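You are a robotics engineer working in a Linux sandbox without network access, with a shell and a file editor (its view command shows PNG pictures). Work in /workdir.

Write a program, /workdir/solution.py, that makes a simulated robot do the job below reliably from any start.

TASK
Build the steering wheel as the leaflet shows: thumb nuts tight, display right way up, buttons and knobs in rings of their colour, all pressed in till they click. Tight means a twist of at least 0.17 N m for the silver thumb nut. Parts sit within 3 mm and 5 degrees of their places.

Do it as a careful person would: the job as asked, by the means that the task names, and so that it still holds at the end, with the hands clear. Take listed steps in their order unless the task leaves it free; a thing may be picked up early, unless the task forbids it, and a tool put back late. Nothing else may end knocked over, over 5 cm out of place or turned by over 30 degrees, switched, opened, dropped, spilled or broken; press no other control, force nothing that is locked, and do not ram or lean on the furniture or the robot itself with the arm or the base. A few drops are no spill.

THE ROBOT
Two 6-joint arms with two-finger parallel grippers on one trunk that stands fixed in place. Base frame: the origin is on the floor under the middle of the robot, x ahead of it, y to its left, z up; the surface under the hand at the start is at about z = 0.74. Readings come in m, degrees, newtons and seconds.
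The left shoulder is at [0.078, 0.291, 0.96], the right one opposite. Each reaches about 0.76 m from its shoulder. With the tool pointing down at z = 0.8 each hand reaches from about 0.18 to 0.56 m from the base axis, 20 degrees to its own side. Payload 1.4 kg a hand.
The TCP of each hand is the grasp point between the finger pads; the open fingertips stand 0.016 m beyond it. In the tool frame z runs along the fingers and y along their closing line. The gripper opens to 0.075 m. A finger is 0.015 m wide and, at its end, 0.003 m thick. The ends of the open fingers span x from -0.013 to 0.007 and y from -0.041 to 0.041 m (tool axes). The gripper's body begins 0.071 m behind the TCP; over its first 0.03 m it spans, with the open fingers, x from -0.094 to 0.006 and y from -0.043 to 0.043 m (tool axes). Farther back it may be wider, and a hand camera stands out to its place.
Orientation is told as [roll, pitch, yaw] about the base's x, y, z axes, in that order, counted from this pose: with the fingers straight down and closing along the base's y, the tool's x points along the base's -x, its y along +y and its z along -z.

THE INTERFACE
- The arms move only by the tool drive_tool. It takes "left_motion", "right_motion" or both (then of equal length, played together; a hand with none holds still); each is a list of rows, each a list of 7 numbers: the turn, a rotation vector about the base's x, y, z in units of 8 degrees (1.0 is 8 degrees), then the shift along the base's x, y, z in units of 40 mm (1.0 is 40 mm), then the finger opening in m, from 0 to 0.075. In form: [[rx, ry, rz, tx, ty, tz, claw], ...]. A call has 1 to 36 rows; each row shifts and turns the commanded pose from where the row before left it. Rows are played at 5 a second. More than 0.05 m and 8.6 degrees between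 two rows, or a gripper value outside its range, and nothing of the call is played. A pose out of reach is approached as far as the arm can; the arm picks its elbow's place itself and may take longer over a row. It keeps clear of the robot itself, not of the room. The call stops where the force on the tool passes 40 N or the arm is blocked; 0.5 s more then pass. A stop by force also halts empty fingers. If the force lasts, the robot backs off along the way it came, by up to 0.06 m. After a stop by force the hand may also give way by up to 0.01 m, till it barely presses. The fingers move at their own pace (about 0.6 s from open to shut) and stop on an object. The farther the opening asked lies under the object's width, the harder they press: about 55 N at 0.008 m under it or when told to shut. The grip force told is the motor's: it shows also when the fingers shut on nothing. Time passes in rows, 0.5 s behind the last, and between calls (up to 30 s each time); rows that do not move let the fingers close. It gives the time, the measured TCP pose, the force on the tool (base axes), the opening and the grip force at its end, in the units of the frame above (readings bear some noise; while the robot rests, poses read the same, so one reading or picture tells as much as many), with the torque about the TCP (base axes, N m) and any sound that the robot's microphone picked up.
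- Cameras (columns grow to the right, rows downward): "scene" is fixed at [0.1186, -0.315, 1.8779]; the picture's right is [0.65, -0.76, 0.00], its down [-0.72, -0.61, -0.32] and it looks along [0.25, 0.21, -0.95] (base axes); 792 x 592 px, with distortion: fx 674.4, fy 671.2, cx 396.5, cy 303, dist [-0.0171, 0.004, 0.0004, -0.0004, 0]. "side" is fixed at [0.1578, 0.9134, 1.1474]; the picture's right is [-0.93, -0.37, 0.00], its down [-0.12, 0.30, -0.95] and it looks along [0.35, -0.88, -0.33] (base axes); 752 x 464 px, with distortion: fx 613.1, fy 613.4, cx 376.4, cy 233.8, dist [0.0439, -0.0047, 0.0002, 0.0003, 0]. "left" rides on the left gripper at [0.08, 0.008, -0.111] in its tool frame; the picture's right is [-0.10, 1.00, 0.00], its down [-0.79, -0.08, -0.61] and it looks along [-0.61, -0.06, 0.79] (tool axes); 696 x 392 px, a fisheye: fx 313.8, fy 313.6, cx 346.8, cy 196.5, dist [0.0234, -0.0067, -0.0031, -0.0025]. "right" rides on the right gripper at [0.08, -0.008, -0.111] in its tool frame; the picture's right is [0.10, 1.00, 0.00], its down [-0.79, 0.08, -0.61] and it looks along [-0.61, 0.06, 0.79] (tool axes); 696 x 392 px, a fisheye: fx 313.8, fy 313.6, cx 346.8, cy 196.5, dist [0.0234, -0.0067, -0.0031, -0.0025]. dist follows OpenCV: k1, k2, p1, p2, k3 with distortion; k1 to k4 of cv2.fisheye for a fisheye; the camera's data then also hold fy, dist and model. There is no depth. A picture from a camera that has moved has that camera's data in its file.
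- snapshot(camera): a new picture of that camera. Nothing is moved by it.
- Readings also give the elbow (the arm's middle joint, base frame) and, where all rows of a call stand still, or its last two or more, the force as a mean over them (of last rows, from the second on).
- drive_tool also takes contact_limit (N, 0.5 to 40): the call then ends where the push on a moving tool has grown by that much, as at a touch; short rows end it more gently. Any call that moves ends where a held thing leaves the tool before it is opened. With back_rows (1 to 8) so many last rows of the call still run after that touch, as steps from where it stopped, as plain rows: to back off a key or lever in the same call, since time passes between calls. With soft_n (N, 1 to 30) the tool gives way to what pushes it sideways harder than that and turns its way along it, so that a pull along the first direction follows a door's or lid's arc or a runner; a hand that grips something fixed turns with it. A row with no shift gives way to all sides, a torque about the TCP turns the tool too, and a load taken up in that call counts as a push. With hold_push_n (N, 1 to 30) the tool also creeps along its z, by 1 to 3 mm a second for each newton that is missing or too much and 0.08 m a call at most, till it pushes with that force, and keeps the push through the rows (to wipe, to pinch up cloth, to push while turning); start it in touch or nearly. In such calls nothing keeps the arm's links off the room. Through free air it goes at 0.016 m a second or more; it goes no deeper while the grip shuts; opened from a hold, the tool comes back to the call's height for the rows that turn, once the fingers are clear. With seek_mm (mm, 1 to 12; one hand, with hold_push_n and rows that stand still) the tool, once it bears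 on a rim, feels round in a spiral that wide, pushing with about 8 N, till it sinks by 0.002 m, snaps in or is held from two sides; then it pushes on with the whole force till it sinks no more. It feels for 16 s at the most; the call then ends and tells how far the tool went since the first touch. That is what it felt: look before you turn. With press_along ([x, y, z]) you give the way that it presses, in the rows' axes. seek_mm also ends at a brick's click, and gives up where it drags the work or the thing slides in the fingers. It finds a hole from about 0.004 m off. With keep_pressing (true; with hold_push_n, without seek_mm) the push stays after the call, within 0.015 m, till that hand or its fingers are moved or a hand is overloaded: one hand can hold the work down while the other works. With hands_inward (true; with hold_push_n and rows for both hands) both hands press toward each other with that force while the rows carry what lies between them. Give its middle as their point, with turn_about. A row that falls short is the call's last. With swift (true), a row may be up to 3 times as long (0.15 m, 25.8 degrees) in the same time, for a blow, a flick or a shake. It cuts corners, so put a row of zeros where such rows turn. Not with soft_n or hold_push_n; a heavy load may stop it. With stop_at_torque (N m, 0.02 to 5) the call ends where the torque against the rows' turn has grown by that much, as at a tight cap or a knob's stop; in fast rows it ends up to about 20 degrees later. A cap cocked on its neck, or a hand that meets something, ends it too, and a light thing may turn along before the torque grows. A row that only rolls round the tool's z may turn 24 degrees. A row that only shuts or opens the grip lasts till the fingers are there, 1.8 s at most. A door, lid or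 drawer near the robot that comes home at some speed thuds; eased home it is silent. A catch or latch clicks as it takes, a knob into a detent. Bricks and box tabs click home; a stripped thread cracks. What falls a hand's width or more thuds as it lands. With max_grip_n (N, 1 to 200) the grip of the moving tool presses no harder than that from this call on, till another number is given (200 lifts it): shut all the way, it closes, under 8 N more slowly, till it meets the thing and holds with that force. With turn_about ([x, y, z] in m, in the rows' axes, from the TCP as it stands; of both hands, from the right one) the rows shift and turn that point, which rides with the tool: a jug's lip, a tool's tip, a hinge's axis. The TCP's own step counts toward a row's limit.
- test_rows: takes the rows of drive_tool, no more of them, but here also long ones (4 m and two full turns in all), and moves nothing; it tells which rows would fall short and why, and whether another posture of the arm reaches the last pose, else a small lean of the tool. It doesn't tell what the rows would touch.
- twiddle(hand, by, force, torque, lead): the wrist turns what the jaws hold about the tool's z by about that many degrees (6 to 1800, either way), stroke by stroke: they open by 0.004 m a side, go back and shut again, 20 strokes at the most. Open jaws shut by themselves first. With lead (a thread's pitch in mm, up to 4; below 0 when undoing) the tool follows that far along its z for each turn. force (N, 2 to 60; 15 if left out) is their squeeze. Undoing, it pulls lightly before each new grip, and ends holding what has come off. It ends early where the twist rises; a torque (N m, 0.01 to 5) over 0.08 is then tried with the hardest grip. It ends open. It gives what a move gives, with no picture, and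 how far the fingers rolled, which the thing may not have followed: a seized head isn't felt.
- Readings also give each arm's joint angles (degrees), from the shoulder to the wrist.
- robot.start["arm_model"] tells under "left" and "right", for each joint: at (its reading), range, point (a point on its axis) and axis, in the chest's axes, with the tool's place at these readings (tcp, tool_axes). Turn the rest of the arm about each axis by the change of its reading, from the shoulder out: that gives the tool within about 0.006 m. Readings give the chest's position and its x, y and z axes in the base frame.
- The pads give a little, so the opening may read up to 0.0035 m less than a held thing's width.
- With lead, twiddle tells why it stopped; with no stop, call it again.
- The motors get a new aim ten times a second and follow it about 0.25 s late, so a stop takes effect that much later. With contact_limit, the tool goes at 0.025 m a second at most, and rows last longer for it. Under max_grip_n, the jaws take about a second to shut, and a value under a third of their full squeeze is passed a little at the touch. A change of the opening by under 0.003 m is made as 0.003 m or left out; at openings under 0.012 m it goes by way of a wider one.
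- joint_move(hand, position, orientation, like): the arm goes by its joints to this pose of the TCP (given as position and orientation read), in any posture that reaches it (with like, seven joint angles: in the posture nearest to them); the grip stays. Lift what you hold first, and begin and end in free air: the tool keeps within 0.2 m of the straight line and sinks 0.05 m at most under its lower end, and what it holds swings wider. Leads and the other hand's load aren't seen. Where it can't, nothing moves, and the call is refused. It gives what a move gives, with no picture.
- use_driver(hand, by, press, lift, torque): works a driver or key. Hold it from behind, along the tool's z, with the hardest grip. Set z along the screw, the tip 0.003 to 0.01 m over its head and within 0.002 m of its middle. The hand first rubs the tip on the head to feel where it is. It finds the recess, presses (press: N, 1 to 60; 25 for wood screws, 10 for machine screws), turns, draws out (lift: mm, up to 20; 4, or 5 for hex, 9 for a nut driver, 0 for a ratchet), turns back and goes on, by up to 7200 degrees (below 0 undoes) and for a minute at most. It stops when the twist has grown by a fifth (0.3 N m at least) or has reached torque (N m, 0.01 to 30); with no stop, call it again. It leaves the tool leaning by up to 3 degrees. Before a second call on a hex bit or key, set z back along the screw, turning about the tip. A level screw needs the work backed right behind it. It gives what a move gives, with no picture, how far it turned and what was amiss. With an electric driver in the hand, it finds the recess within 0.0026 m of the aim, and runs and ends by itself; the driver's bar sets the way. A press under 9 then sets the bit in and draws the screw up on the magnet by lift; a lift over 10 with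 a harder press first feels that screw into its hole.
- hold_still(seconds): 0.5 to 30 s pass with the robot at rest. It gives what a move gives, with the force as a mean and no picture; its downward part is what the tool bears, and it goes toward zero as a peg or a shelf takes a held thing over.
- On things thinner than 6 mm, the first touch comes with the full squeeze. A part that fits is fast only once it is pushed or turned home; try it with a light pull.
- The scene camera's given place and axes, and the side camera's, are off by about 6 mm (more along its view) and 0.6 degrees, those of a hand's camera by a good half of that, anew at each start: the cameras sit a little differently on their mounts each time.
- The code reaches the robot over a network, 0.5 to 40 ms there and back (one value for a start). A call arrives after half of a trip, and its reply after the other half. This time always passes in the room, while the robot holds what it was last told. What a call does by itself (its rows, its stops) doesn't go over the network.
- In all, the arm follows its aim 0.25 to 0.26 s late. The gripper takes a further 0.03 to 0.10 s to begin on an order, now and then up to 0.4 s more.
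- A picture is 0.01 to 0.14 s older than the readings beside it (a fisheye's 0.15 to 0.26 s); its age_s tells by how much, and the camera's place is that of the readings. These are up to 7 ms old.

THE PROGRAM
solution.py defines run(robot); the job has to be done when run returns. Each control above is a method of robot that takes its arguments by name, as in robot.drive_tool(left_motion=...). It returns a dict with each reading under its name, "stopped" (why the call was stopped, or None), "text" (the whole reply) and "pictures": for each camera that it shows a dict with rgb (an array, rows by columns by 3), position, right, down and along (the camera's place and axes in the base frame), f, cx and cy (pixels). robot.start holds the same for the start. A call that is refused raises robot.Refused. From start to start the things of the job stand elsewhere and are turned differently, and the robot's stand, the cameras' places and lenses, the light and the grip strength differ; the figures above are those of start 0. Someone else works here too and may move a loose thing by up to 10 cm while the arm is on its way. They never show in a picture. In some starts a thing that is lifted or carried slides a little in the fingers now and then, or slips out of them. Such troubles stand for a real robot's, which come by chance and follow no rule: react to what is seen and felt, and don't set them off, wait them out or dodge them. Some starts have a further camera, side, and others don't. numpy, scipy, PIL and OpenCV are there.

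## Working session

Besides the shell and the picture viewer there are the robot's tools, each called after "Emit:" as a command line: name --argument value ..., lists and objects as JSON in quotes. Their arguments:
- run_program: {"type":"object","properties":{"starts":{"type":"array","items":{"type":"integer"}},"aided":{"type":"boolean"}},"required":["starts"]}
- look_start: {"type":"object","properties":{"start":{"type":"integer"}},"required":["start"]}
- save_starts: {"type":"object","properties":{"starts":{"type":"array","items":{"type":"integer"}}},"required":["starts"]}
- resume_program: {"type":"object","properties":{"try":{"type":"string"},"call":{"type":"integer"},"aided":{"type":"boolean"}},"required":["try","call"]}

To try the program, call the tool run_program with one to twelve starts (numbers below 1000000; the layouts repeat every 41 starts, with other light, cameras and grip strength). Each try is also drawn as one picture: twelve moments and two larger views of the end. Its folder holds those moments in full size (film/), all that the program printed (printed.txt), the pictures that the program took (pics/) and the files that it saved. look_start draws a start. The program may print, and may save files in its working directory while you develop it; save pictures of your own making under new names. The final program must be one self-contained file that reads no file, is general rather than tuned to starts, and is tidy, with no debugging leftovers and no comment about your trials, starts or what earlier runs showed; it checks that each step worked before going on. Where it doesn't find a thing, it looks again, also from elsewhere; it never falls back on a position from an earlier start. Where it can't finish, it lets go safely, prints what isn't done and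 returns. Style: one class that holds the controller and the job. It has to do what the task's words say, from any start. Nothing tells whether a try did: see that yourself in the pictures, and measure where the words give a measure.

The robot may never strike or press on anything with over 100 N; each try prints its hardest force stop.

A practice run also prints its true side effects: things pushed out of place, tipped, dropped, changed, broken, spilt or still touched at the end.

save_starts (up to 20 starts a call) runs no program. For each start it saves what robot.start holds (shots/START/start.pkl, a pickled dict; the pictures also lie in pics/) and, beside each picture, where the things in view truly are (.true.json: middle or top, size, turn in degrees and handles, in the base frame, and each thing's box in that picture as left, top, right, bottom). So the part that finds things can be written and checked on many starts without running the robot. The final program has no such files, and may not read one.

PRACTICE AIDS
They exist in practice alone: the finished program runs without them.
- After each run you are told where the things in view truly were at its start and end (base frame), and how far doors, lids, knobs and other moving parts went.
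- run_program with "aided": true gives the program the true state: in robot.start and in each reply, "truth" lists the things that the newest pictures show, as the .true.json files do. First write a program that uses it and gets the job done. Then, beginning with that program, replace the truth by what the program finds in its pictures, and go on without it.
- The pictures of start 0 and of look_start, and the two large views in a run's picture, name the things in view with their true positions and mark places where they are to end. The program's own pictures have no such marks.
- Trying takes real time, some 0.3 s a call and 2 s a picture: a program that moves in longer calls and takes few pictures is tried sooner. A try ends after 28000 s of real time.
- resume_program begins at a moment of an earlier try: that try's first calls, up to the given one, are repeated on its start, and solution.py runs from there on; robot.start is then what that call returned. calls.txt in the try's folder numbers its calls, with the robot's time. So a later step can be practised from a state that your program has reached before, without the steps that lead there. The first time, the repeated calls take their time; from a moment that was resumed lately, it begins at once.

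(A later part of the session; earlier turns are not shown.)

Emit:
run_program --starts '[41,42,43,44,49,50,54,65,67,68,80,81]' --aided true

```text
start 41: the program ran to its end; ended at 390 s after 206 calls; force stops 0; side effects: none; picture: runs/023_start41/film.png
truly, at the start (base frame, m): shift paddle bar middle [0.327, 0.292, 0.764], turned -74.0 degrees; wheel spacer middle [0.337, -0.379, 0.747], turned -5.0 degrees; steering wheel plate middle [0.522, 0.268, 0.764], turned -104.0 degrees; clamp plate middle [0.229, -0.356, 0.744], turned -53.0 degrees; silver thumb nut middle [0.353, 0.045, 0.746], turned 146.0 degrees; silver thumb nut middle [0.361, -0.024, 0.746], turned -61.0 degrees; silver thumb nut middle [0.375, -0.159, 0.746], turned -78.0 degrees; red push button middle [0.213, -0.041, 0.749], turned 163.0 degrees; yellow push button middle [0.338, 0.093, 0.749], turned -95.0 degrees; white push button middle [0.343, -0.082, 0.749], turned -3.0 degrees; green push button middle [0.252, -0.003, 0.749], turned 5.0 degrees; orange push button middle [0.35, -0.272, 0.749], turned 16.0 degrees; blue push button middle [0.288, -0.021, 0.758], turned -90.0 degrees; purple rotary knob middle [0.46, -0.385, 0.755], turned -90.0 degrees; gold rotary knob middle [0.536, -0.503, 0.751], turned -2.0 degrees; dash display middle [0.527, -0.415, 0.756], turned -90.0 degrees
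truly, at the end (base frame, m): shift paddle bar middle [0.487, -0.045, 0.782], turned -90.0 degrees; wheel spacer middle [0.479, -0.045, 0.791], turned -90.0 degrees; steering wheel plate middle [0.498, -0.046, 0.8], turned -90.0 degrees; clamp plate middle [0.215, -0.335, 0.76], turned -104.0 degrees; silver thumb nut middle [0.353, 0.045, 0.746], turned 146.0 degrees; silver thumb nut middle [0.361, -0.024, 0.746], turned -61.0 degrees; silver thumb nut middle [0.375, -0.159, 0.746], turned -78.0 degrees; red push button middle [0.213, -0.041, 0.749], turned 163.0 degrees; yellow push button middle [0.338, 0.093, 0.749], turned -95.0 degrees; white push button middle [0.343, -0.082, 0.749], turned -3.0 degrees; green push button middle [0.252, -0.003, 0.749], turned 5.0 degrees; orange push button middle [0.35, -0.272, 0.749], turned 16.0 degrees; blue push button middle [0.288, -0.021, 0.758], turned -90.0 degrees; purple rotary knob middle [0.46, -0.385, 0.755], turned -90.0 degrees; gold rotary knob middle [0.536, -0.503, 0.751], turned -2.0 degrees; dash display middle [0.527, -0.415, 0.756], turned -90.0 degrees
Trouble: the clamp plate slipped out of the fingers.
Trouble: the clamp plate is not where it was.
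Trouble: the clamp plate is nowhere to be seen.
Trouble: gave up on clamp plate.
Not done: clamp plate, thumb nut 1, thumb nut 2, thumb nut 3, white button, blue button, yellow button, orange button, red button, green button, purple knob, gold knob, display, left grip, right grip.

start 42: the program ran to its end; ended at 351 s after 189 calls; force stops 0; side effects: none; picture: runs/023_start42/film.png
truly, at the start (base frame, m): shift paddle bar middle [0.543, -0.164, 0.764], turned -120.0 degrees; wheel spacer middle [0.187, -0.449, 0.747], turned -52.0 degrees; steering wheel plate middle [0.681, -0.26, 0.764], turned -137.0 degrees; clamp plate middle [0.116, -0.534, 0.744], turned -86.0 degrees; silver thumb nut middle [0.372, -0.331, 0.746], turned -78.0 degrees; silver thumb nut middle [0.308, -0.381, 0.746], turned 69.0 degrees; silver thumb nut middle [0.277, -0.416, 0.746], turned 120.0 degrees; red push button middle [0.296, -0.323, 0.758], turned -135.0 degrees; yellow push button middle [0.428, -0.142, 0.749], turned 23.0 degrees; white push button middle [0.262, -0.357, 0.758], turned -135.0 degrees; green push button middle [0.347, -0.197, 0.749], turned -151.0 degrees; orange push button middle [0.19, -0.365, 0.749], turned 157.0 degrees; blue push button middle [0.255, -0.275, 0.749], turned -105.0 degrees; purple rotary knob middle [0.208, -0.632, 0.755], turned -124.0 degrees; gold rotary knob middle [0.05, -0.751, 0.751], turned -102.0 degrees; dash display middle [0.246, -0.695, 0.756], turned -124.0 degrees
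truly, at the end (base frame, m): shift paddle bar middle [0.453, -0.448, 0.813], turned -136.0 degrees; wheel spacer middle [0.187, -0.449, 0.747], turned -52.0 degrees; steering wheel plate middle [0.681, -0.26, 0.764], turned -137.0 degrees; clamp plate middle [0.116, -0.534, 0.744], turned -86.0 degrees; silver thumb nut middle [0.372, -0.331, 0.746], turned -78.0 degrees; silver thumb nut middle [0.308, -0.381, 0.746], turned 69.0 degrees; silver thumb nut middle [0.277, -0.416, 0.746], turned 120.0 degrees; red push button middle [0.296, -0.323, 0.758], turned -135.0 degrees; yellow push button middle [0.426, -0.136, 0.749], turned 83.0 degrees; white push button middle [0.262, -0.357, 0.758], turned -135.0 degrees; green push button middle [0.347, -0.197, 0.749], turned -151.0 degrees; orange push button middle [0.19, -0.365, 0.749], turned 157.0 degrees; blue push button middle [0.255, -0.275, 0.749], turned -105.0 degrees; purple rotary knob middle [0.208, -0.632, 0.755], turned -124.0 degrees; gold rotary knob middle [0.05, -0.751, 0.751], turned -102.0 degrees; dash display middle [0.246, -0.695, 0.756], turned -124.0 degrees
Trouble: the paddle bar does not go in.
Trouble: the paddle bar does not sit at its seat.
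Trouble: the paddle bar does not show under the fingers.
Trouble: gave up on paddle bar.
Not done: paddle bar, spacer, wheel plate, clamp plate, thumb nut 1, thumb nut 2, thumb nut 3, white button, blue button, yellow button, orange button, red button, green button, purple knob, gold knob, display, left grip, right grip.

start 43: the program ran to its end; ended at 2514 s after 1250 calls; force stops 3, the hardest at 41 N; side effects: none; picture: runs/023_start43/film.png
truly, at the start (base frame, m): shift paddle bar middle [0.411, 0.355, 0.764], turned -103.0 degrees; wheel spacer middle [0.461, -0.336, 0.747], turned 77.0 degrees; steering wheel plate middle [0.583, 0.29, 0.764], turned -87.0 degrees; clamp plate middle [0.358, -0.271, 0.744], turned -119.0 degrees; silver thumb nut middle [0.489, 0.085, 0.746], turned -157.0 degrees; silver thumb nut middle [0.462, -0.108, 0.746], turned -86.0 degrees; silver thumb nut middle [0.486, 0.023, 0.746], turned 170.0 degrees; red push button middle [0.394, -0.05, 0.758], turned 137.0 degrees; yellow push button middle [0.356, 0.224, 0.749], turned 88.0 degrees; white push button middle [0.337, -0.102, 0.749], turned 132.0 degrees; green push button middle [0.317, 0.162, 0.749], turned -175.0 degrees; orange push button middle [0.388, -0.175, 0.749], turned 63.0 degrees; blue push button middle [0.392, 0.048, 0.758], turned -89.0 degrees; purple rotary knob middle [0.586, -0.336, 0.755], turned -108.0 degrees; gold rotary knob middle [0.432, -0.437, 0.751], turned 143.0 degrees; dash display middle [0.64, -0.386, 0.756], turned -108.0 degrees
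truly, at the end (base frame, m): shift paddle bar middle [0.587, 0.005, 0.782], turned -90.0 degrees; wheel spacer middle [0.579, 0.005, 0.791], turned -90.0 degrees; steering wheel plate middle [0.598, 0.004, 0.8], turned -90.0 degrees; clamp plate middle [0.579, 0.005, 0.806], turned -90.0 degrees; silver thumb nut middle [0.597, 0.032, 0.816], turned 175.0 degrees; silver thumb nut middle [0.597, -0.022, 0.816], turned -81.0 degrees; silver thumb nut middle [0.561, 0.005, 0.816], turned 145.0 degrees; red push button middle [0.649, 0.102, 0.802], turned -147.0 degrees; yellow push button middle [0.659, 0.069, 0.802], turned 133.0 degrees; white push button middle [0.381, 0.581, 0.749], turned 131.0 degrees; green push button middle [0.649, -0.094, 0.802], turned -175.0 degrees; orange push button middle [0.659, -0.061, 0.804], turned -101.0 degrees; blue push button middle [0.596, 0.059, 0.757], turned -102.0 degrees; purple rotary knob middle [0.551, 0.058, 0.805], turned -82.0 degrees; gold rotary knob middle [0.551, -0.05, 0.805], turned -173.0 degrees; dash display middle [0.649, 0.004, 0.806], turned -90.0 degrees
Trouble: the clamp plate does not show under the fingers.
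Trouble: the thumb nut 2 is not tight.
Trouble: the fingers met something beside the white button.
Trouble: the blue button is not where it was.
Trouble: the yellow button did not click.
Trouble: the green button did not click.
Trouble: the fingers met something beside the white button.
Trouble: the blue button does not show under the fingers.
Trouble: the seat of the white button does not show.
Trouble: the blue button does not show under the fingers.
GIVE UP white button
GIVE UP blue button
The steering wheel is built.

start 44: the program ran to its end; ended at 1775 s after 949 calls; force stops 0; side effects: none; picture: runs/023_start44/film.png
truly, at the start (base frame, m): shift paddle bar middle [0.292, 0.155, 0.764], turned -99.0 degrees; wheel spacer middle [0.587, -0.221, 0.747], turned -112.0 degrees; steering wheel plate middle [0.523, 0.098, 0.764], turned -104.0 degrees; clamp plate middle [0.297, -0.367, 0.744], turned -179.0 degrees; silver thumb nut middle [0.376, -0.041, 0.746], turned -34.0 degrees; silver thumb nut middle [0.383, -0.125, 0.746], turned -38.0 degrees; silver thumb nut middle [0.379, -0.22, 0.746], turned 73.0 degrees; red push button middle [0.329, -0.213, 0.749], turned -47.0 degrees; yellow push button middle [0.381, 0.086, 0.749], turned -117.0 degrees; white push button middle [0.353, -0.267, 0.749], turned -71.0 degrees; green push button middle [0.213, -0.211, 0.749], turned 53.0 degrees; orange push button middle [0.245, -0.283, 0.749], turned 1.0 degrees; blue push button middle [0.252, -0.147, 0.749], turned -67.0 degrees; purple rotary knob middle [0.416, -0.458, 0.755], turned -86.0 degrees; gold rotary knob middle [0.439, -0.616, 0.751], turned 74.0 degrees; dash display middle [0.63, -0.486, 0.752], turned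 104.0 degrees
truly, at the end (base frame, m): shift paddle bar middle [0.487, -0.145, 0.782], turned -90.0 degrees; wheel spacer middle [0.479, -0.145, 0.791], turned -90.0 degrees; steering wheel plate middle [0.498, -0.146, 0.8], turned -91.0 degrees; clamp plate middle [0.479, -0.146, 0.806], turned -91.0 degrees; silver thumb nut middle [0.497, -0.172, 0.816], turned -134.0 degrees; silver thumb nut middle [0.497, -0.118, 0.816], turned -38.0 degrees; silver thumb nut middle [0.461, -0.145, 0.816], turned -27.0 degrees; red push button middle [0.551, -0.049, 0.802], turned -166.0 degrees; yellow push button middle [0.56, -0.082, 0.804], turned 141.0 degrees; white push button middle [0.524, -0.084, 0.802], turned 162.0 degrees; green push button middle [0.547, -0.245, 0.802], turned 145.0 degrees; orange push button middle [0.558, -0.212, 0.802], turned -119.0 degrees; blue push button middle [0.522, -0.208, 0.802], turned -117.0 degrees; purple rotary knob middle [0.452, -0.091, 0.805], turned -37.0 degrees; gold rotary knob middle [0.45, -0.199, 0.805], turned 129.0 degrees; dash display middle [0.549, -0.147, 0.806], turned -91.0 degrees
The steering wheel is built.

start 49: the program ran to its end; ended at 345 s after 154 calls; force stops 0; side effects: none; picture: runs/023_start49/film.png
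truly, at the start (base frame, m): shift paddle bar middle [0.222, 0.227, 0.764], turned -116.0 degrees; wheel spacer middle [0.303, -0.296, 0.747], turned 97.0 degrees; steering wheel plate middle [0.541, 0.141, 0.764], turned -90.0 degrees; clamp plate middle [0.614, -0.485, 0.744], turned -112.0 degrees; silver thumb nut middle [0.33, -0.044, 0.746], turned -40.0 degrees; silver thumb nut middle [0.334, -0.11, 0.746], turned -106.0 degrees; silver thumb nut middle [0.31, -0.186, 0.746], turned 64.0 degrees; red push button middle [0.245, -0.088, 0.758], turned -91.0 degrees; yellow push button middle [0.183, 0.076, 0.749], turned -27.0 degrees; white push button middle [0.187, -0.143, 0.749], turned -79.0 degrees; green push button middle [0.192, -0.004, 0.749], turned -31.0 degrees; orange push button middle [0.2, -0.345, 0.749], turned 72.0 degrees; blue push button middle [0.184, -0.078, 0.749], turned -26.0 degrees; purple rotary knob middle [0.41, -0.435, 0.755], turned -90.0 degrees; gold rotary knob middle [0.303, -0.504, 0.751], turned -133.0 degrees; dash display middle [0.477, -0.465, 0.756], turned -90.0 degrees
truly, at the end (base frame, m): shift paddle bar middle [0.212, 0.212, 0.764], turned -110.0 degrees; wheel spacer middle [0.303, -0.296, 0.747], turned 97.0 degrees; steering wheel plate middle [0.541, 0.141, 0.764], turned -90.0 degrees; clamp plate middle [0.614, -0.485, 0.744], turned -112.0 degrees; silver thumb nut middle [0.33, -0.044, 0.746], turned -40.0 degrees; silver thumb nut middle [0.334, -0.11, 0.746], turned -106.0 degrees; silver thumb nut middle [0.31, -0.186, 0.746], turned 64.0 degrees; red push button middle [0.245, -0.088, 0.758], turned -91.0 degrees; yellow push button middle [0.183, 0.076, 0.749], turned -27.0 degrees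; white push button middle [0.187, -0.143, 0.749], turned -79.0 degrees; green push button middle [0.192, -0.004, 0.749], turned -31.0 degrees; orange push button middle [0.2, -0.345, 0.749], turned 72.0 degrees; blue push button middle [0.184, -0.078, 0.749], turned -26.0 degrees; purple rotary knob middle [0.41, -0.435, 0.755], turned -90.0 degrees; gold rotary knob middle [0.303, -0.504, 0.751], turned -133.0 degrees; dash display middle [0.477, -0.465, 0.756], turned -90.0 degrees
Trouble: the left grip does not show under the fingers.
Trouble: the paddle bar cannot be brought over its seat.
Trouble: the paddle bar cannot be brought over its seat.
Trouble: the paddle bar cannot be brought over its seat.
Trouble: gave up on paddle bar.
Not done: paddle bar, spacer, wheel plate, clamp plate, thumb nut 1, thumb nut 2, thumb nut 3, white button, blue button, yellow button, orange button, red button, green button, purple knob, gold knob, display, left grip, right grip.

start 50: the program ran to its end; ended at 1957 s after 1032 calls; force stops 0; side effects: none; picture: runs/023_start50/film.png
truly, at the start (base frame, m): shift paddle bar middle [0.339, 0.228, 0.764], turned -80.0 degrees; wheel spacer middle [0.326, -0.391, 0.747], turned 16.0 degrees; steering wheel plate middle [0.571, 0.166, 0.764], turned -90.0 degrees; clamp plate middle [0.322, -0.56, 0.744], turned 86.0 degrees; silver thumb nut middle [0.418, -0.014, 0.746], turned 105.0 degrees; silver thumb nut middle [0.432, -0.112, 0.746], turned -81.0 degrees; silver thumb nut middle [0.438, -0.064, 0.746], turned -43.0 degrees; red push button middle [0.338, -0.119, 0.758], turned -90.0 degrees; yellow push button middle [0.378, 0.09, 0.749], turned 145.0 degrees; white push button middle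 [0.407, -0.174, 0.749], turned 162.0 degrees; green push button middle [0.282, -0.006, 0.749], turned 72.0 degrees; orange push button middle [0.424, -0.288, 0.749], turned 53.0 degrees; blue push button middle [0.287, -0.13, 0.749], turned 101.0 degrees; purple rotary knob middle [0.508, -0.443, 0.755], turned -88.0 degrees; gold rotary knob middle [0.51, -0.503, 0.755], turned -88.0 degrees; dash display middle [0.754, -0.359, 0.752], turned -155.0 degrees
truly, at the end (base frame, m): shift paddle bar middle [0.537, -0.095, 0.782], turned -89.0 degrees; wheel spacer middle [0.529, -0.095, 0.791], turned -91.0 degrees; steering wheel plate middle [0.548, -0.095, 0.8], turned -90.0 degrees; clamp plate middle [0.528, -0.095, 0.806], turned -90.0 degrees; silver thumb nut middle [0.547, -0.122, 0.816], turned 77.0 degrees; silver thumb nut middle [0.511, -0.095, 0.816], turned -108.0 degrees; silver thumb nut middle [0.547, -0.068, 0.816], turned -28.0 degrees; red push button middle [0.599, 0.003, 0.803], turned -61.0 degrees; yellow push button middle [0.609, -0.03, 0.803], turned -156.0 degrees; white push button middle [0.573, -0.033, 0.803], turned -155.0 degrees; green push button middle [0.599, -0.193, 0.803], turned -106.0 degrees; orange push button middle [0.608, -0.16, 0.804], turned -166.0 degrees; blue push button middle [0.445, 0.272, 0.752], turned 57.0 degrees; purple rotary knob middle [0.501, -0.041, 0.805], turned -40.0 degrees; gold rotary knob middle [0.501, -0.149, 0.805], turned -51.0 degrees; dash display middle [0.599, -0.095, 0.806], turned -90.0 degrees
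Trouble: the thumb nut 2 is not tight.
Trouble: the thumb nut 3 is not tight.
Trouble: the thumb nut 2 is not tight.
Trouble: the blue button is held askew.
Trouble: the blue button is held askew.
Trouble: the blue button is held askew.
GIVE UP blue button
Trouble: the fingers did not shut on the right grip.
Trouble: the fingers did not shut on the right grip.
Trouble: the fingers met something beside the right grip.
GIVE UP right grip
The steering wheel is built.

start 54: the program ran to its end; ended at 578 s after 306 calls; force stops 0; side effects: none; picture: runs/023_start54/film.png
truly, at the start (base frame, m): shift paddle bar middle [0.364, 0.185, 0.764], turned -78.0 degrees; wheel spacer middle [0.388, -0.372, 0.747], turned 63.0 degrees; steering wheel plate middle [0.581, 0.156, 0.764], turned -89.0 degrees; clamp plate middle [0.745, -0.576, 0.744], turned 84.0 degrees; silver thumb nut middle [0.388, -0.07, 0.746], turned 109.0 degrees; silver thumb nut middle [0.395, -0.14, 0.746], turned -120.0 degrees; silver thumb nut middle [0.411, -0.279, 0.746], turned 63.0 degrees; red push button middle [0.396, -0.218, 0.749], turned -49.0 degrees; yellow push button middle [0.295, -0.027, 0.749], turned 12.0 degrees; white push button middle [0.298, -0.181, 0.749], turned 47.0 degrees; green push button middle [0.271, -0.074, 0.749], turned 87.0 degrees; orange push button middle [0.284, -0.288, 0.749], turned -36.0 degrees; blue push button middle [0.284, -0.114, 0.749], turned -61.0 degrees; purple rotary knob middle [0.514, -0.472, 0.755], turned -89.0 degrees; gold rotary knob middle [0.514, -0.532, 0.755], turned -89.0 degrees; dash display middle [0.7, -0.452, 0.752], turned -165.0 degrees
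truly, at the end (base frame, m): shift paddle bar middle [0.537, -0.145, 0.782], turned -89.0 degrees; wheel spacer middle [0.529, -0.145, 0.791], turned -90.0 degrees; steering wheel plate middle [0.548, -0.145, 0.8], turned -90.0 degrees; clamp plate middle [0.752, -0.577, 0.744], turned 83.0 degrees; silver thumb nut middle [0.388, -0.07, 0.746], turned 109.0 degrees; silver thumb nut middle [0.395, -0.14, 0.746], turned -120.0 degrees; silver thumb nut middle [0.411, -0.279, 0.746], turned 63.0 degrees; red push button middle [0.396, -0.218, 0.749], turned -49.0 degrees; yellow push button middle [0.295, -0.027, 0.749], turned 12.0 degrees; white push button middle [0.298, -0.181, 0.749], turned 47.0 degrees; green push button middle [0.271, -0.074, 0.749], turned 87.0 degrees; orange push button middle [0.284, -0.288, 0.749], turned -36.0 degrees; blue push button middle [0.284, -0.114, 0.749], turned -61.0 degrees; purple rotary knob middle [0.465, -0.438, 0.755], turned -100.0 degrees; gold rotary knob middle [0.454, -0.496, 0.755], turned -99.0 degrees; dash display middle [0.7, -0.452, 0.752], turned -165.0 degrees
Trouble: no hand reaches the clamp plate.
Trouble: no hand reaches the clamp plate.
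Trouble: no hand reaches the clamp plate.
Trouble: gave up on clamp plate.
Not done: clamp plate, thumb nut 1, thumb nut 2, thumb nut 3, white button, blue button, yellow button, orange button, red button, green button, purple knob, gold knob, display, left grip, right grip.

start 65: the program ran to its end; ended at 1929 s after 1029 calls; force stops 3, the hardest at 47 N; side effects: none; picture: runs/023_start65/film.png
truly, at the start (base frame, m): shift paddle bar middle [0.281, 0.243, 0.764], turned -83.0 degrees; wheel spacer middle [0.62, -0.34, 0.747], turned 145.0 degrees; steering wheel plate middle [0.493, 0.163, 0.764], turned -87.0 degrees; clamp plate middle [0.333, -0.434, 0.744], turned 143.0 degrees; silver thumb nut middle [0.348, -0.034, 0.746], turned 45.0 degrees; silver thumb nut middle [0.342, -0.091, 0.746], turned -155.0 degrees; silver thumb nut middle [0.389, -0.237, 0.746], turned -105.0 degrees; red push button middle [0.234, -0.153, 0.749], turned -168.0 degrees; yellow push button middle [0.353, 0.032, 0.749], turned 35.0 degrees; white push button middle [0.342, -0.197, 0.749], turned -32.0 degrees; green push button middle [0.226, 0.002, 0.749], turned -14.0 degrees; orange push button middle [0.236, -0.301, 0.749], turned 19.0 degrees; blue push button middle [0.234, -0.091, 0.749], turned -155.0 degrees; purple rotary knob middle [0.46, -0.435, 0.755], turned -90.0 degrees; gold rotary knob middle [0.46, -0.495, 0.755], turned -90.0 degrees; dash display middle [0.527, -0.465, 0.756], turned -90.0 degrees
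truly, at the end (base frame, m): shift paddle bar middle [0.487, -0.095, 0.782], turned -91.0 degrees; wheel spacer middle [0.479, -0.095, 0.791], turned -89.0 degrees; steering wheel plate middle [0.497, -0.095, 0.8], turned -90.0 degrees; clamp plate middle [0.479, -0.095, 0.806], turned -90.0 degrees; silver thumb nut middle [0.497, -0.122, 0.816], turned -29.0 degrees; silver thumb nut middle [0.497, -0.068, 0.816], turned 159.0 degrees; silver thumb nut middle [0.461, -0.095, 0.816], turned -102.0 degrees; red push button middle [0.548, 0.003, 0.803], turned 148.0 degrees; yellow push button middle [0.558, -0.03, 0.803], turned 73.0 degrees; white push button middle [0.522, -0.033, 0.803], turned 74.0 degrees; green push button middle [0.55, -0.178, 0.811], turned 54.0 degrees; orange push button middle [0.558, -0.16, 0.804], turned -136.0 degrees; blue push button middle [0.522, -0.157, 0.803], turned -69.0 degrees; purple rotary knob middle [0.45, -0.041, 0.805], turned -39.0 degrees; gold rotary knob middle [0.45, -0.149, 0.805], turned -51.0 degrees; dash display middle [0.548, -0.095, 0.806], turned -90.0 degrees
Trouble: the fingers met something beside the red button.
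Trouble: the green button did not click.
Trouble: the green button did not click.
The steering wheel is built.

start 67: the program ran to its end; ended at 2689 s after 1287 calls; force stops 4, the hardest at 45 N; side effects: none; picture: runs/023_start67/film.png
truly, at the start (base frame, m): shift paddle bar middle [0.366, 0.352, 0.764], turned -93.0 degrees; wheel spacer middle [0.392, -0.151, 0.747], turned 163.0 degrees; steering wheel plate middle [0.642, 0.363, 0.764], turned -99.0 degrees; clamp plate middle [0.486, -0.294, 0.744], turned -92.0 degrees; silver thumb nut middle [0.484, 0.154, 0.746], turned -127.0 degrees; silver thumb nut middle [0.464, 0.034, 0.746], turned -126.0 degrees; silver thumb nut middle [0.468, -0.053, 0.746], turned -126.0 degrees; red push button middle [0.338, 0.054, 0.749], turned -55.0 degrees; yellow push button middle [0.35, 0.223, 0.749], turned 148.0 degrees; white push button middle [0.318, -0.007, 0.749], turned 74.0 degrees; green push button middle [0.328, 0.115, 0.749], turned -43.0 degrees; orange push button middle [0.501, -0.151, 0.749], turned -111.0 degrees; blue push button middle [0.438, 0.14, 0.749], turned -34.0 degrees; purple rotary knob middle [0.547, -0.263, 0.751], turned -61.0 degrees; gold rotary knob middle [0.426, -0.373, 0.751], turned -159.0 degrees; dash display middle [0.697, -0.316, 0.756], turned -82.0 degrees
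truly, at the end (base frame, m): shift paddle bar middle [0.587, 0.054, 0.782], turned -91.0 degrees; wheel spacer middle [0.579, 0.055, 0.791], turned -90.0 degrees; steering wheel plate middle [0.598, 0.054, 0.8], turned -90.0 degrees; clamp plate middle [0.579, 0.055, 0.806], turned -90.0 degrees; silver thumb nut middle [0.597, 0.082, 0.816], turned -164.0 degrees; silver thumb nut middle [0.561, 0.055, 0.816], turned -134.0 degrees; silver thumb nut middle [0.597, 0.028, 0.816], turned -89.0 degrees; red push button middle [0.649, 0.153, 0.803], turned 111.0 degrees; yellow push button middle [0.659, 0.12, 0.803], turned 156.0 degrees; white push button middle [0.623, 0.117, 0.803], turned 120.0 degrees; green push button middle [0.65, -0.043, 0.803], turned -138.0 degrees; orange push button middle [0.66, -0.01, 0.803], turned -119.0 degrees; blue push button middle [0.624, -0.007, 0.803], turned 119.0 degrees; purple rotary knob middle [0.551, 0.108, 0.805], turned -20.0 degrees; gold rotary knob middle [0.552, 0.0, 0.805], turned -112.0 degrees; dash display middle [0.649, 0.055, 0.806], turned -89.0 degrees
Trouble: the thumb nut 2 is not tight.
Trouble: the thumb nut 2 does not sit at its seat.
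Trouble: the thumb nut 2 is not tight.
Trouble: the thumb nut 2 is not tight.
GIVE UP thumb nut 2
The steering wheel is built.

start 68: the program ran to its end; ended at 2132 s after 1099 calls; force stops 1, the hardest at 42 N; side effects: none; picture: runs/023_start68/film.png
truly, at the start (base frame, m): shift paddle bar middle [0.329, 0.406, 0.764], turned -95.0 degrees; wheel spacer middle [0.364, -0.148, 0.747], turned -92.0 degrees; steering wheel plate middle [0.529, 0.337, 0.764], turned -86.0 degrees; clamp plate middle [0.301, -0.326, 0.744], turned 27.0 degrees; silver thumb nut middle [0.355, 0.176, 0.746], turned -60.0 degrees; silver thumb nut middle [0.382, 0.056, 0.746], turned 95.0 degrees; silver thumb nut middle [0.387, -0.015, 0.746], turned -96.0 degrees; red push button middle [0.328, 0.006, 0.749], turned -155.0 degrees; yellow push button middle [0.236, 0.154, 0.749], turned -15.0 degrees; white push button middle [0.288, -0.017, 0.758], turned -90.0 degrees; green push button middle [0.288, 0.127, 0.758], turned -90.0 degrees; orange push button middle [0.384, -0.226, 0.749], turned -81.0 degrees; blue push button middle [0.226, 0.015, 0.749], turned 3.0 degrees; purple rotary knob middle [0.459, -0.268, 0.755], turned -86.0 degrees; gold rotary knob middle [0.538, -0.475, 0.751], turned 1.0 degrees; dash display middle [0.743, -0.262, 0.752], turned 118.0 degrees
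truly, at the end (base frame, m): shift paddle bar middle [0.487, 0.054, 0.782], turned -90.0 degrees; wheel spacer middle [0.479, 0.055, 0.791], turned -90.0 degrees; steering wheel plate middle [0.497, 0.055, 0.8], turned -90.0 degrees; clamp plate middle [0.478, 0.055, 0.806], turned -90.0 degrees; silver thumb nut middle [0.497, 0.028, 0.816], turned -93.0 degrees; silver thumb nut middle [0.497, 0.082, 0.816], turned 49.0 degrees; silver thumb nut middle [0.461, 0.055, 0.816], turned -169.0 degrees; red push button middle [0.548, 0.153, 0.802], turned 150.0 degrees; yellow push button middle [0.558, 0.12, 0.802], turned 122.0 degrees; white push button middle [0.522, 0.117, 0.802], turned -46.0 degrees; green push button middle [0.548, -0.043, 0.802], turned -121.0 degrees; orange push button middle [0.558, -0.01, 0.802], turned -134.0 degrees; blue push button middle [0.522, -0.007, 0.802], turned -166.0 degrees; purple rotary knob middle [0.45, 0.109, 0.805], turned -33.0 degrees; gold rotary knob middle [0.45, 0.001, 0.805], turned 53.0 degrees; dash display middle [0.548, 0.055, 0.806], turned -90.0 degrees
Trouble: the fingers did not shut on the display.
Trouble: the left grip does not go in.
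The steering wheel is built.

start 80: the program ran to its end; ended at 2943 s after 1394 calls; force stops 3, the hardest at 43 N; side effects: none; picture: runs/023_start80/film.png
truly, at the start (base frame, m): shift paddle bar middle [0.45, 0.254, 0.764], turned -82.0 degrees; wheel spacer middle [0.708, -0.09, 0.747], turned 174.0 degrees; steering wheel plate middle [0.646, 0.154, 0.764], turned -96.0 degrees; clamp plate middle [0.38, -0.257, 0.744], turned 170.0 degrees; silver thumb nut middle [0.487, 0.007, 0.746], turned 173.0 degrees; silver thumb nut middle [0.471, -0.042, 0.746], turned -99.0 degrees; silver thumb nut middle [0.467, -0.123, 0.746], turned -36.0 degrees; red push button middle [0.316, -0.06, 0.749], turned -140.0 degrees; yellow push button middle [0.436, 0.102, 0.749], turned -74.0 degrees; white push button middle [0.339, -0.165, 0.749], turned -93.0 degrees; green push button middle [0.388, 0.027, 0.758], turned -90.0 degrees; orange push button middle [0.506, -0.239, 0.749], turned 133.0 degrees; blue push button middle [0.444, 0.03, 0.749], turned -150.0 degrees; purple rotary knob middle [0.467, -0.313, 0.751], turned 126.0 degrees; gold rotary knob middle [0.51, -0.489, 0.751], turned 61.0 degrees; dash display middle [0.698, -0.36, 0.756], turned -73.0 degrees
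truly, at the end (base frame, m): shift paddle bar middle [0.587, -0.045, 0.782], turned -91.0 degrees; wheel spacer middle [0.579, -0.045, 0.791], turned -90.0 degrees; steering wheel plate middle [0.598, -0.046, 0.8], turned -90.0 degrees; clamp plate middle [0.579, -0.045, 0.806], turned -90.0 degrees; silver thumb nut middle [0.596, -0.019, 0.816], turned -155.0 degrees; silver thumb nut middle [0.561, -0.045, 0.816], turned -112.0 degrees; silver thumb nut middle [0.597, -0.072, 0.816], turned -30.0 degrees; red push button middle [0.649, 0.052, 0.803], turned 149.0 degrees; yellow push button middle [0.659, 0.019, 0.804], turned -180.0 degrees; white push button middle [0.623, 0.016, 0.803], turned 152.0 degrees; green push button middle [0.648, -0.144, 0.803], turned -122.0 degrees; orange push button middle [0.423, -0.28, 0.752], turned -37.0 degrees; blue push button middle [0.622, -0.108, 0.803], turned -166.0 degrees; purple rotary knob middle [0.551, 0.009, 0.805], turned 165.0 degrees; gold rotary knob middle [0.55, -0.099, 0.805], turned 103.0 degrees; dash display middle [0.474, -0.316, 0.752], turned 86.0 degrees
Trouble: the thumb nut 2 does not sit at its seat.
Trouble: the thumb nut 2 is not tight.
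Trouble: the thumb nut 2 is not tight.
GIVE UP thumb nut 2
Trouble: the orange button is held askew.
Trouble: the orange button is held askew.
Trouble: the orange button is held askew.
GIVE UP orange button
Trouble: the display does not go in.
Trouble: the display does not go in.
Trouble: the display does not go in.
GIVE UP display
The steering wheel is built.

start 81: the program ran to its end; ended at 2388 s after 1205 calls; force stops 4, the hardest at 45 N; side effects: none; picture: runs/023_start81/film.png
truly, at the start (base frame, m): shift paddle bar middle [0.381, 0.287, 0.764], turned -92.0 degrees; wheel spacer middle [0.467, -0.333, 0.747], turned 36.0 degrees; steering wheel plate middle [0.595, 0.311, 0.764], turned -101.0 degrees; clamp plate middle [0.386, -0.475, 0.744], turned 84.0 degrees; silver thumb nut middle [0.472, -0.112, 0.746], turned -104.0 degrees; silver thumb nut middle [0.461, 0.075, 0.746], turned -120.0 degrees; silver thumb nut middle [0.474, -0.236, 0.746], turned -130.0 degrees; red push button middle [0.388, -0.069, 0.758], turned -90.0 degrees; yellow push button middle [0.363, 0.157, 0.749], turned -101.0 degrees; white push button middle [0.43, -0.126, 0.749], turned 79.0 degrees; green push button middle [0.328, 0.063, 0.749], turned -115.0 degrees; orange push button middle [0.413, -0.241, 0.749], turned -73.0 degrees; blue push button middle [0.438, -0.06, 0.749], turned -79.0 degrees; purple rotary knob middle [0.636, -0.397, 0.755], turned -89.0 degrees; gold rotary knob middle [0.542, -0.504, 0.751], turned -52.0 degrees; dash display middle [0.704, -0.425, 0.756], turned -89.0 degrees
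truly, at the end (base frame, m): shift paddle bar middle [0.587, -0.046, 0.782], turned -90.0 degrees; wheel spacer middle [0.579, -0.045, 0.791], turned -90.0 degrees; steering wheel plate middle [0.598, -0.045, 0.8], turned -89.0 degrees; clamp plate middle [0.578, -0.045, 0.806], turned -90.0 degrees; silver thumb nut middle [0.597, -0.072, 0.816], turned -104.0 degrees; silver thumb nut middle [0.561, -0.045, 0.816], turned -144.0 degrees; silver thumb nut middle [0.597, -0.018, 0.816], turned -112.0 degrees; red push button middle [0.648, 0.053, 0.803], turned -81.0 degrees; yellow push button middle [0.659, 0.021, 0.804], turned 133.0 degrees; white push button middle [0.623, 0.017, 0.803], turned 159.0 degrees; green push button middle [0.65, -0.143, 0.803], turned -147.0 degrees; orange push button middle [0.66, -0.11, 0.803], turned -137.0 degrees; blue push button middle [0.624, -0.107, 0.803], turned -154.0 degrees; purple rotary knob middle [0.551, 0.008, 0.805], turned -43.0 degrees; gold rotary knob middle [0.552, -0.1, 0.805], turned 124.0 degrees; dash display middle [0.649, -0.045, 0.806], turned -89.0 degrees
Trouble: the left grip slipped out of the fingers.
Trouble: the blue button slipped out of the fingers.
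Trouble: the gold knob cannot be brought over its seat.
Trouble: the left grip does not show under the fingers.
Trouble: the left grip does not show under the fingers.
GIVE UP left grip
The steering wheel is built.
```

```bash
cd /workdir; sed 's/np.float64//g' /tmp/scan.txt | cut -c1-200 | awk '{print}' | grep -v "BAD \[\]" ; grep -c grip /tmp/scan.txt; cat dev/L; python - <<'E'
import cv2,numpy as np
ims=[cv2.imread(f'/tmp/scan{s:02d}.png') for s in range(41)]
for i,m in enumerate(ims): cv2.putText(m,str(i),(2,14),0,.5,(0,255,255))
ims+=[0*ims[0]]
cv2.imwrite('v/a.png',np.vstack([np.hstack(ims[i:i+6]) for i in range(0,42,6)]))
E
```

```text
0 5s missing ['jig', 'rack', 'leaflet', 'paddle bar', 'thumb nut 1', 'thumb nut 2', 'thumb nut 3'] BAD ['white button 141 0.71', 'blue button 250 0.51'] [((0.87), 0), ((0.7), 0)]
8 40s missing ['paddle bar', 'wheel plate', 'thumb nut 2', 'thumb nut 3', 'orange button'] BAD ['spacer 251 0.44'] [((0.88), 0), ((0.49), 0)]
19 7s missing ['rack', 'thumb nut 3', 'yellow button', 'red button'] BAD ['white button 148 0.58'] [((0.91), 0), ((0.8), 1)]
20 11s missing ['paddle bar', 'wheel plate', 'thumb nut 3', 'orange button'] BAD ['white button 370 0.42'] [((1.15), -1), ((0.91), 0)]
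21 10s missing ['tray', 'leaflet', 'paddle bar', 'wheel plate', 'clamp plate', 'thumb nut 2', 'thumb nut 3', 'purple knob', 'right grip'] BAD ['spacer 644 0.52', 'white button 402 0.43'] [((0.78), 1)]
30 6s missing ['leaflet', 'red button'] BAD ['white button 244 0.48'] [((0.85), 0), ((0.83), 0)]
33 5s missing ['jig', 'rack', 'paddle bar', 'thumb nut 2', 'thumb nut 3', 'orange button', 'red button'] BAD ['white button 346 0.45'] [((0.87), 0), ((0.61), 0)]
34 6s missing ['paddle bar', 'spacer', 'wheel plate', 'thumb nut 3', 'orange button'] BAD ['white button 147 0.46'] [((0.88), 0), ((0.82), 0)]
36 5s missing ['leaflet', 'orange button'] BAD ['white button 325 0.60'] [((0.91), 0), ((0.88), 0)]
37 6s missing ['leaflet', 'paddle bar', 'clamp plate', 'thumb nut 3', 'yellow button', 'red button', 'gold knob'] BAD ['white button 369 0.43'] [((0.9), 0), ((0.4), 0)]
3
#!/bin/bash
# L run start from to [width]: lines of a log
awk -v a=$3 -v b=$4 '{n=substr($1,2,length($1)-2)+0} n>=a && n<=b' /workdir/runs/*$1_start$2/log.txt | sed 's/  */ /g; s/\[ /[/g; s/ \]/]/g; s/np.float64//g; s/array//g' | cut -c1-${5:-190}
```

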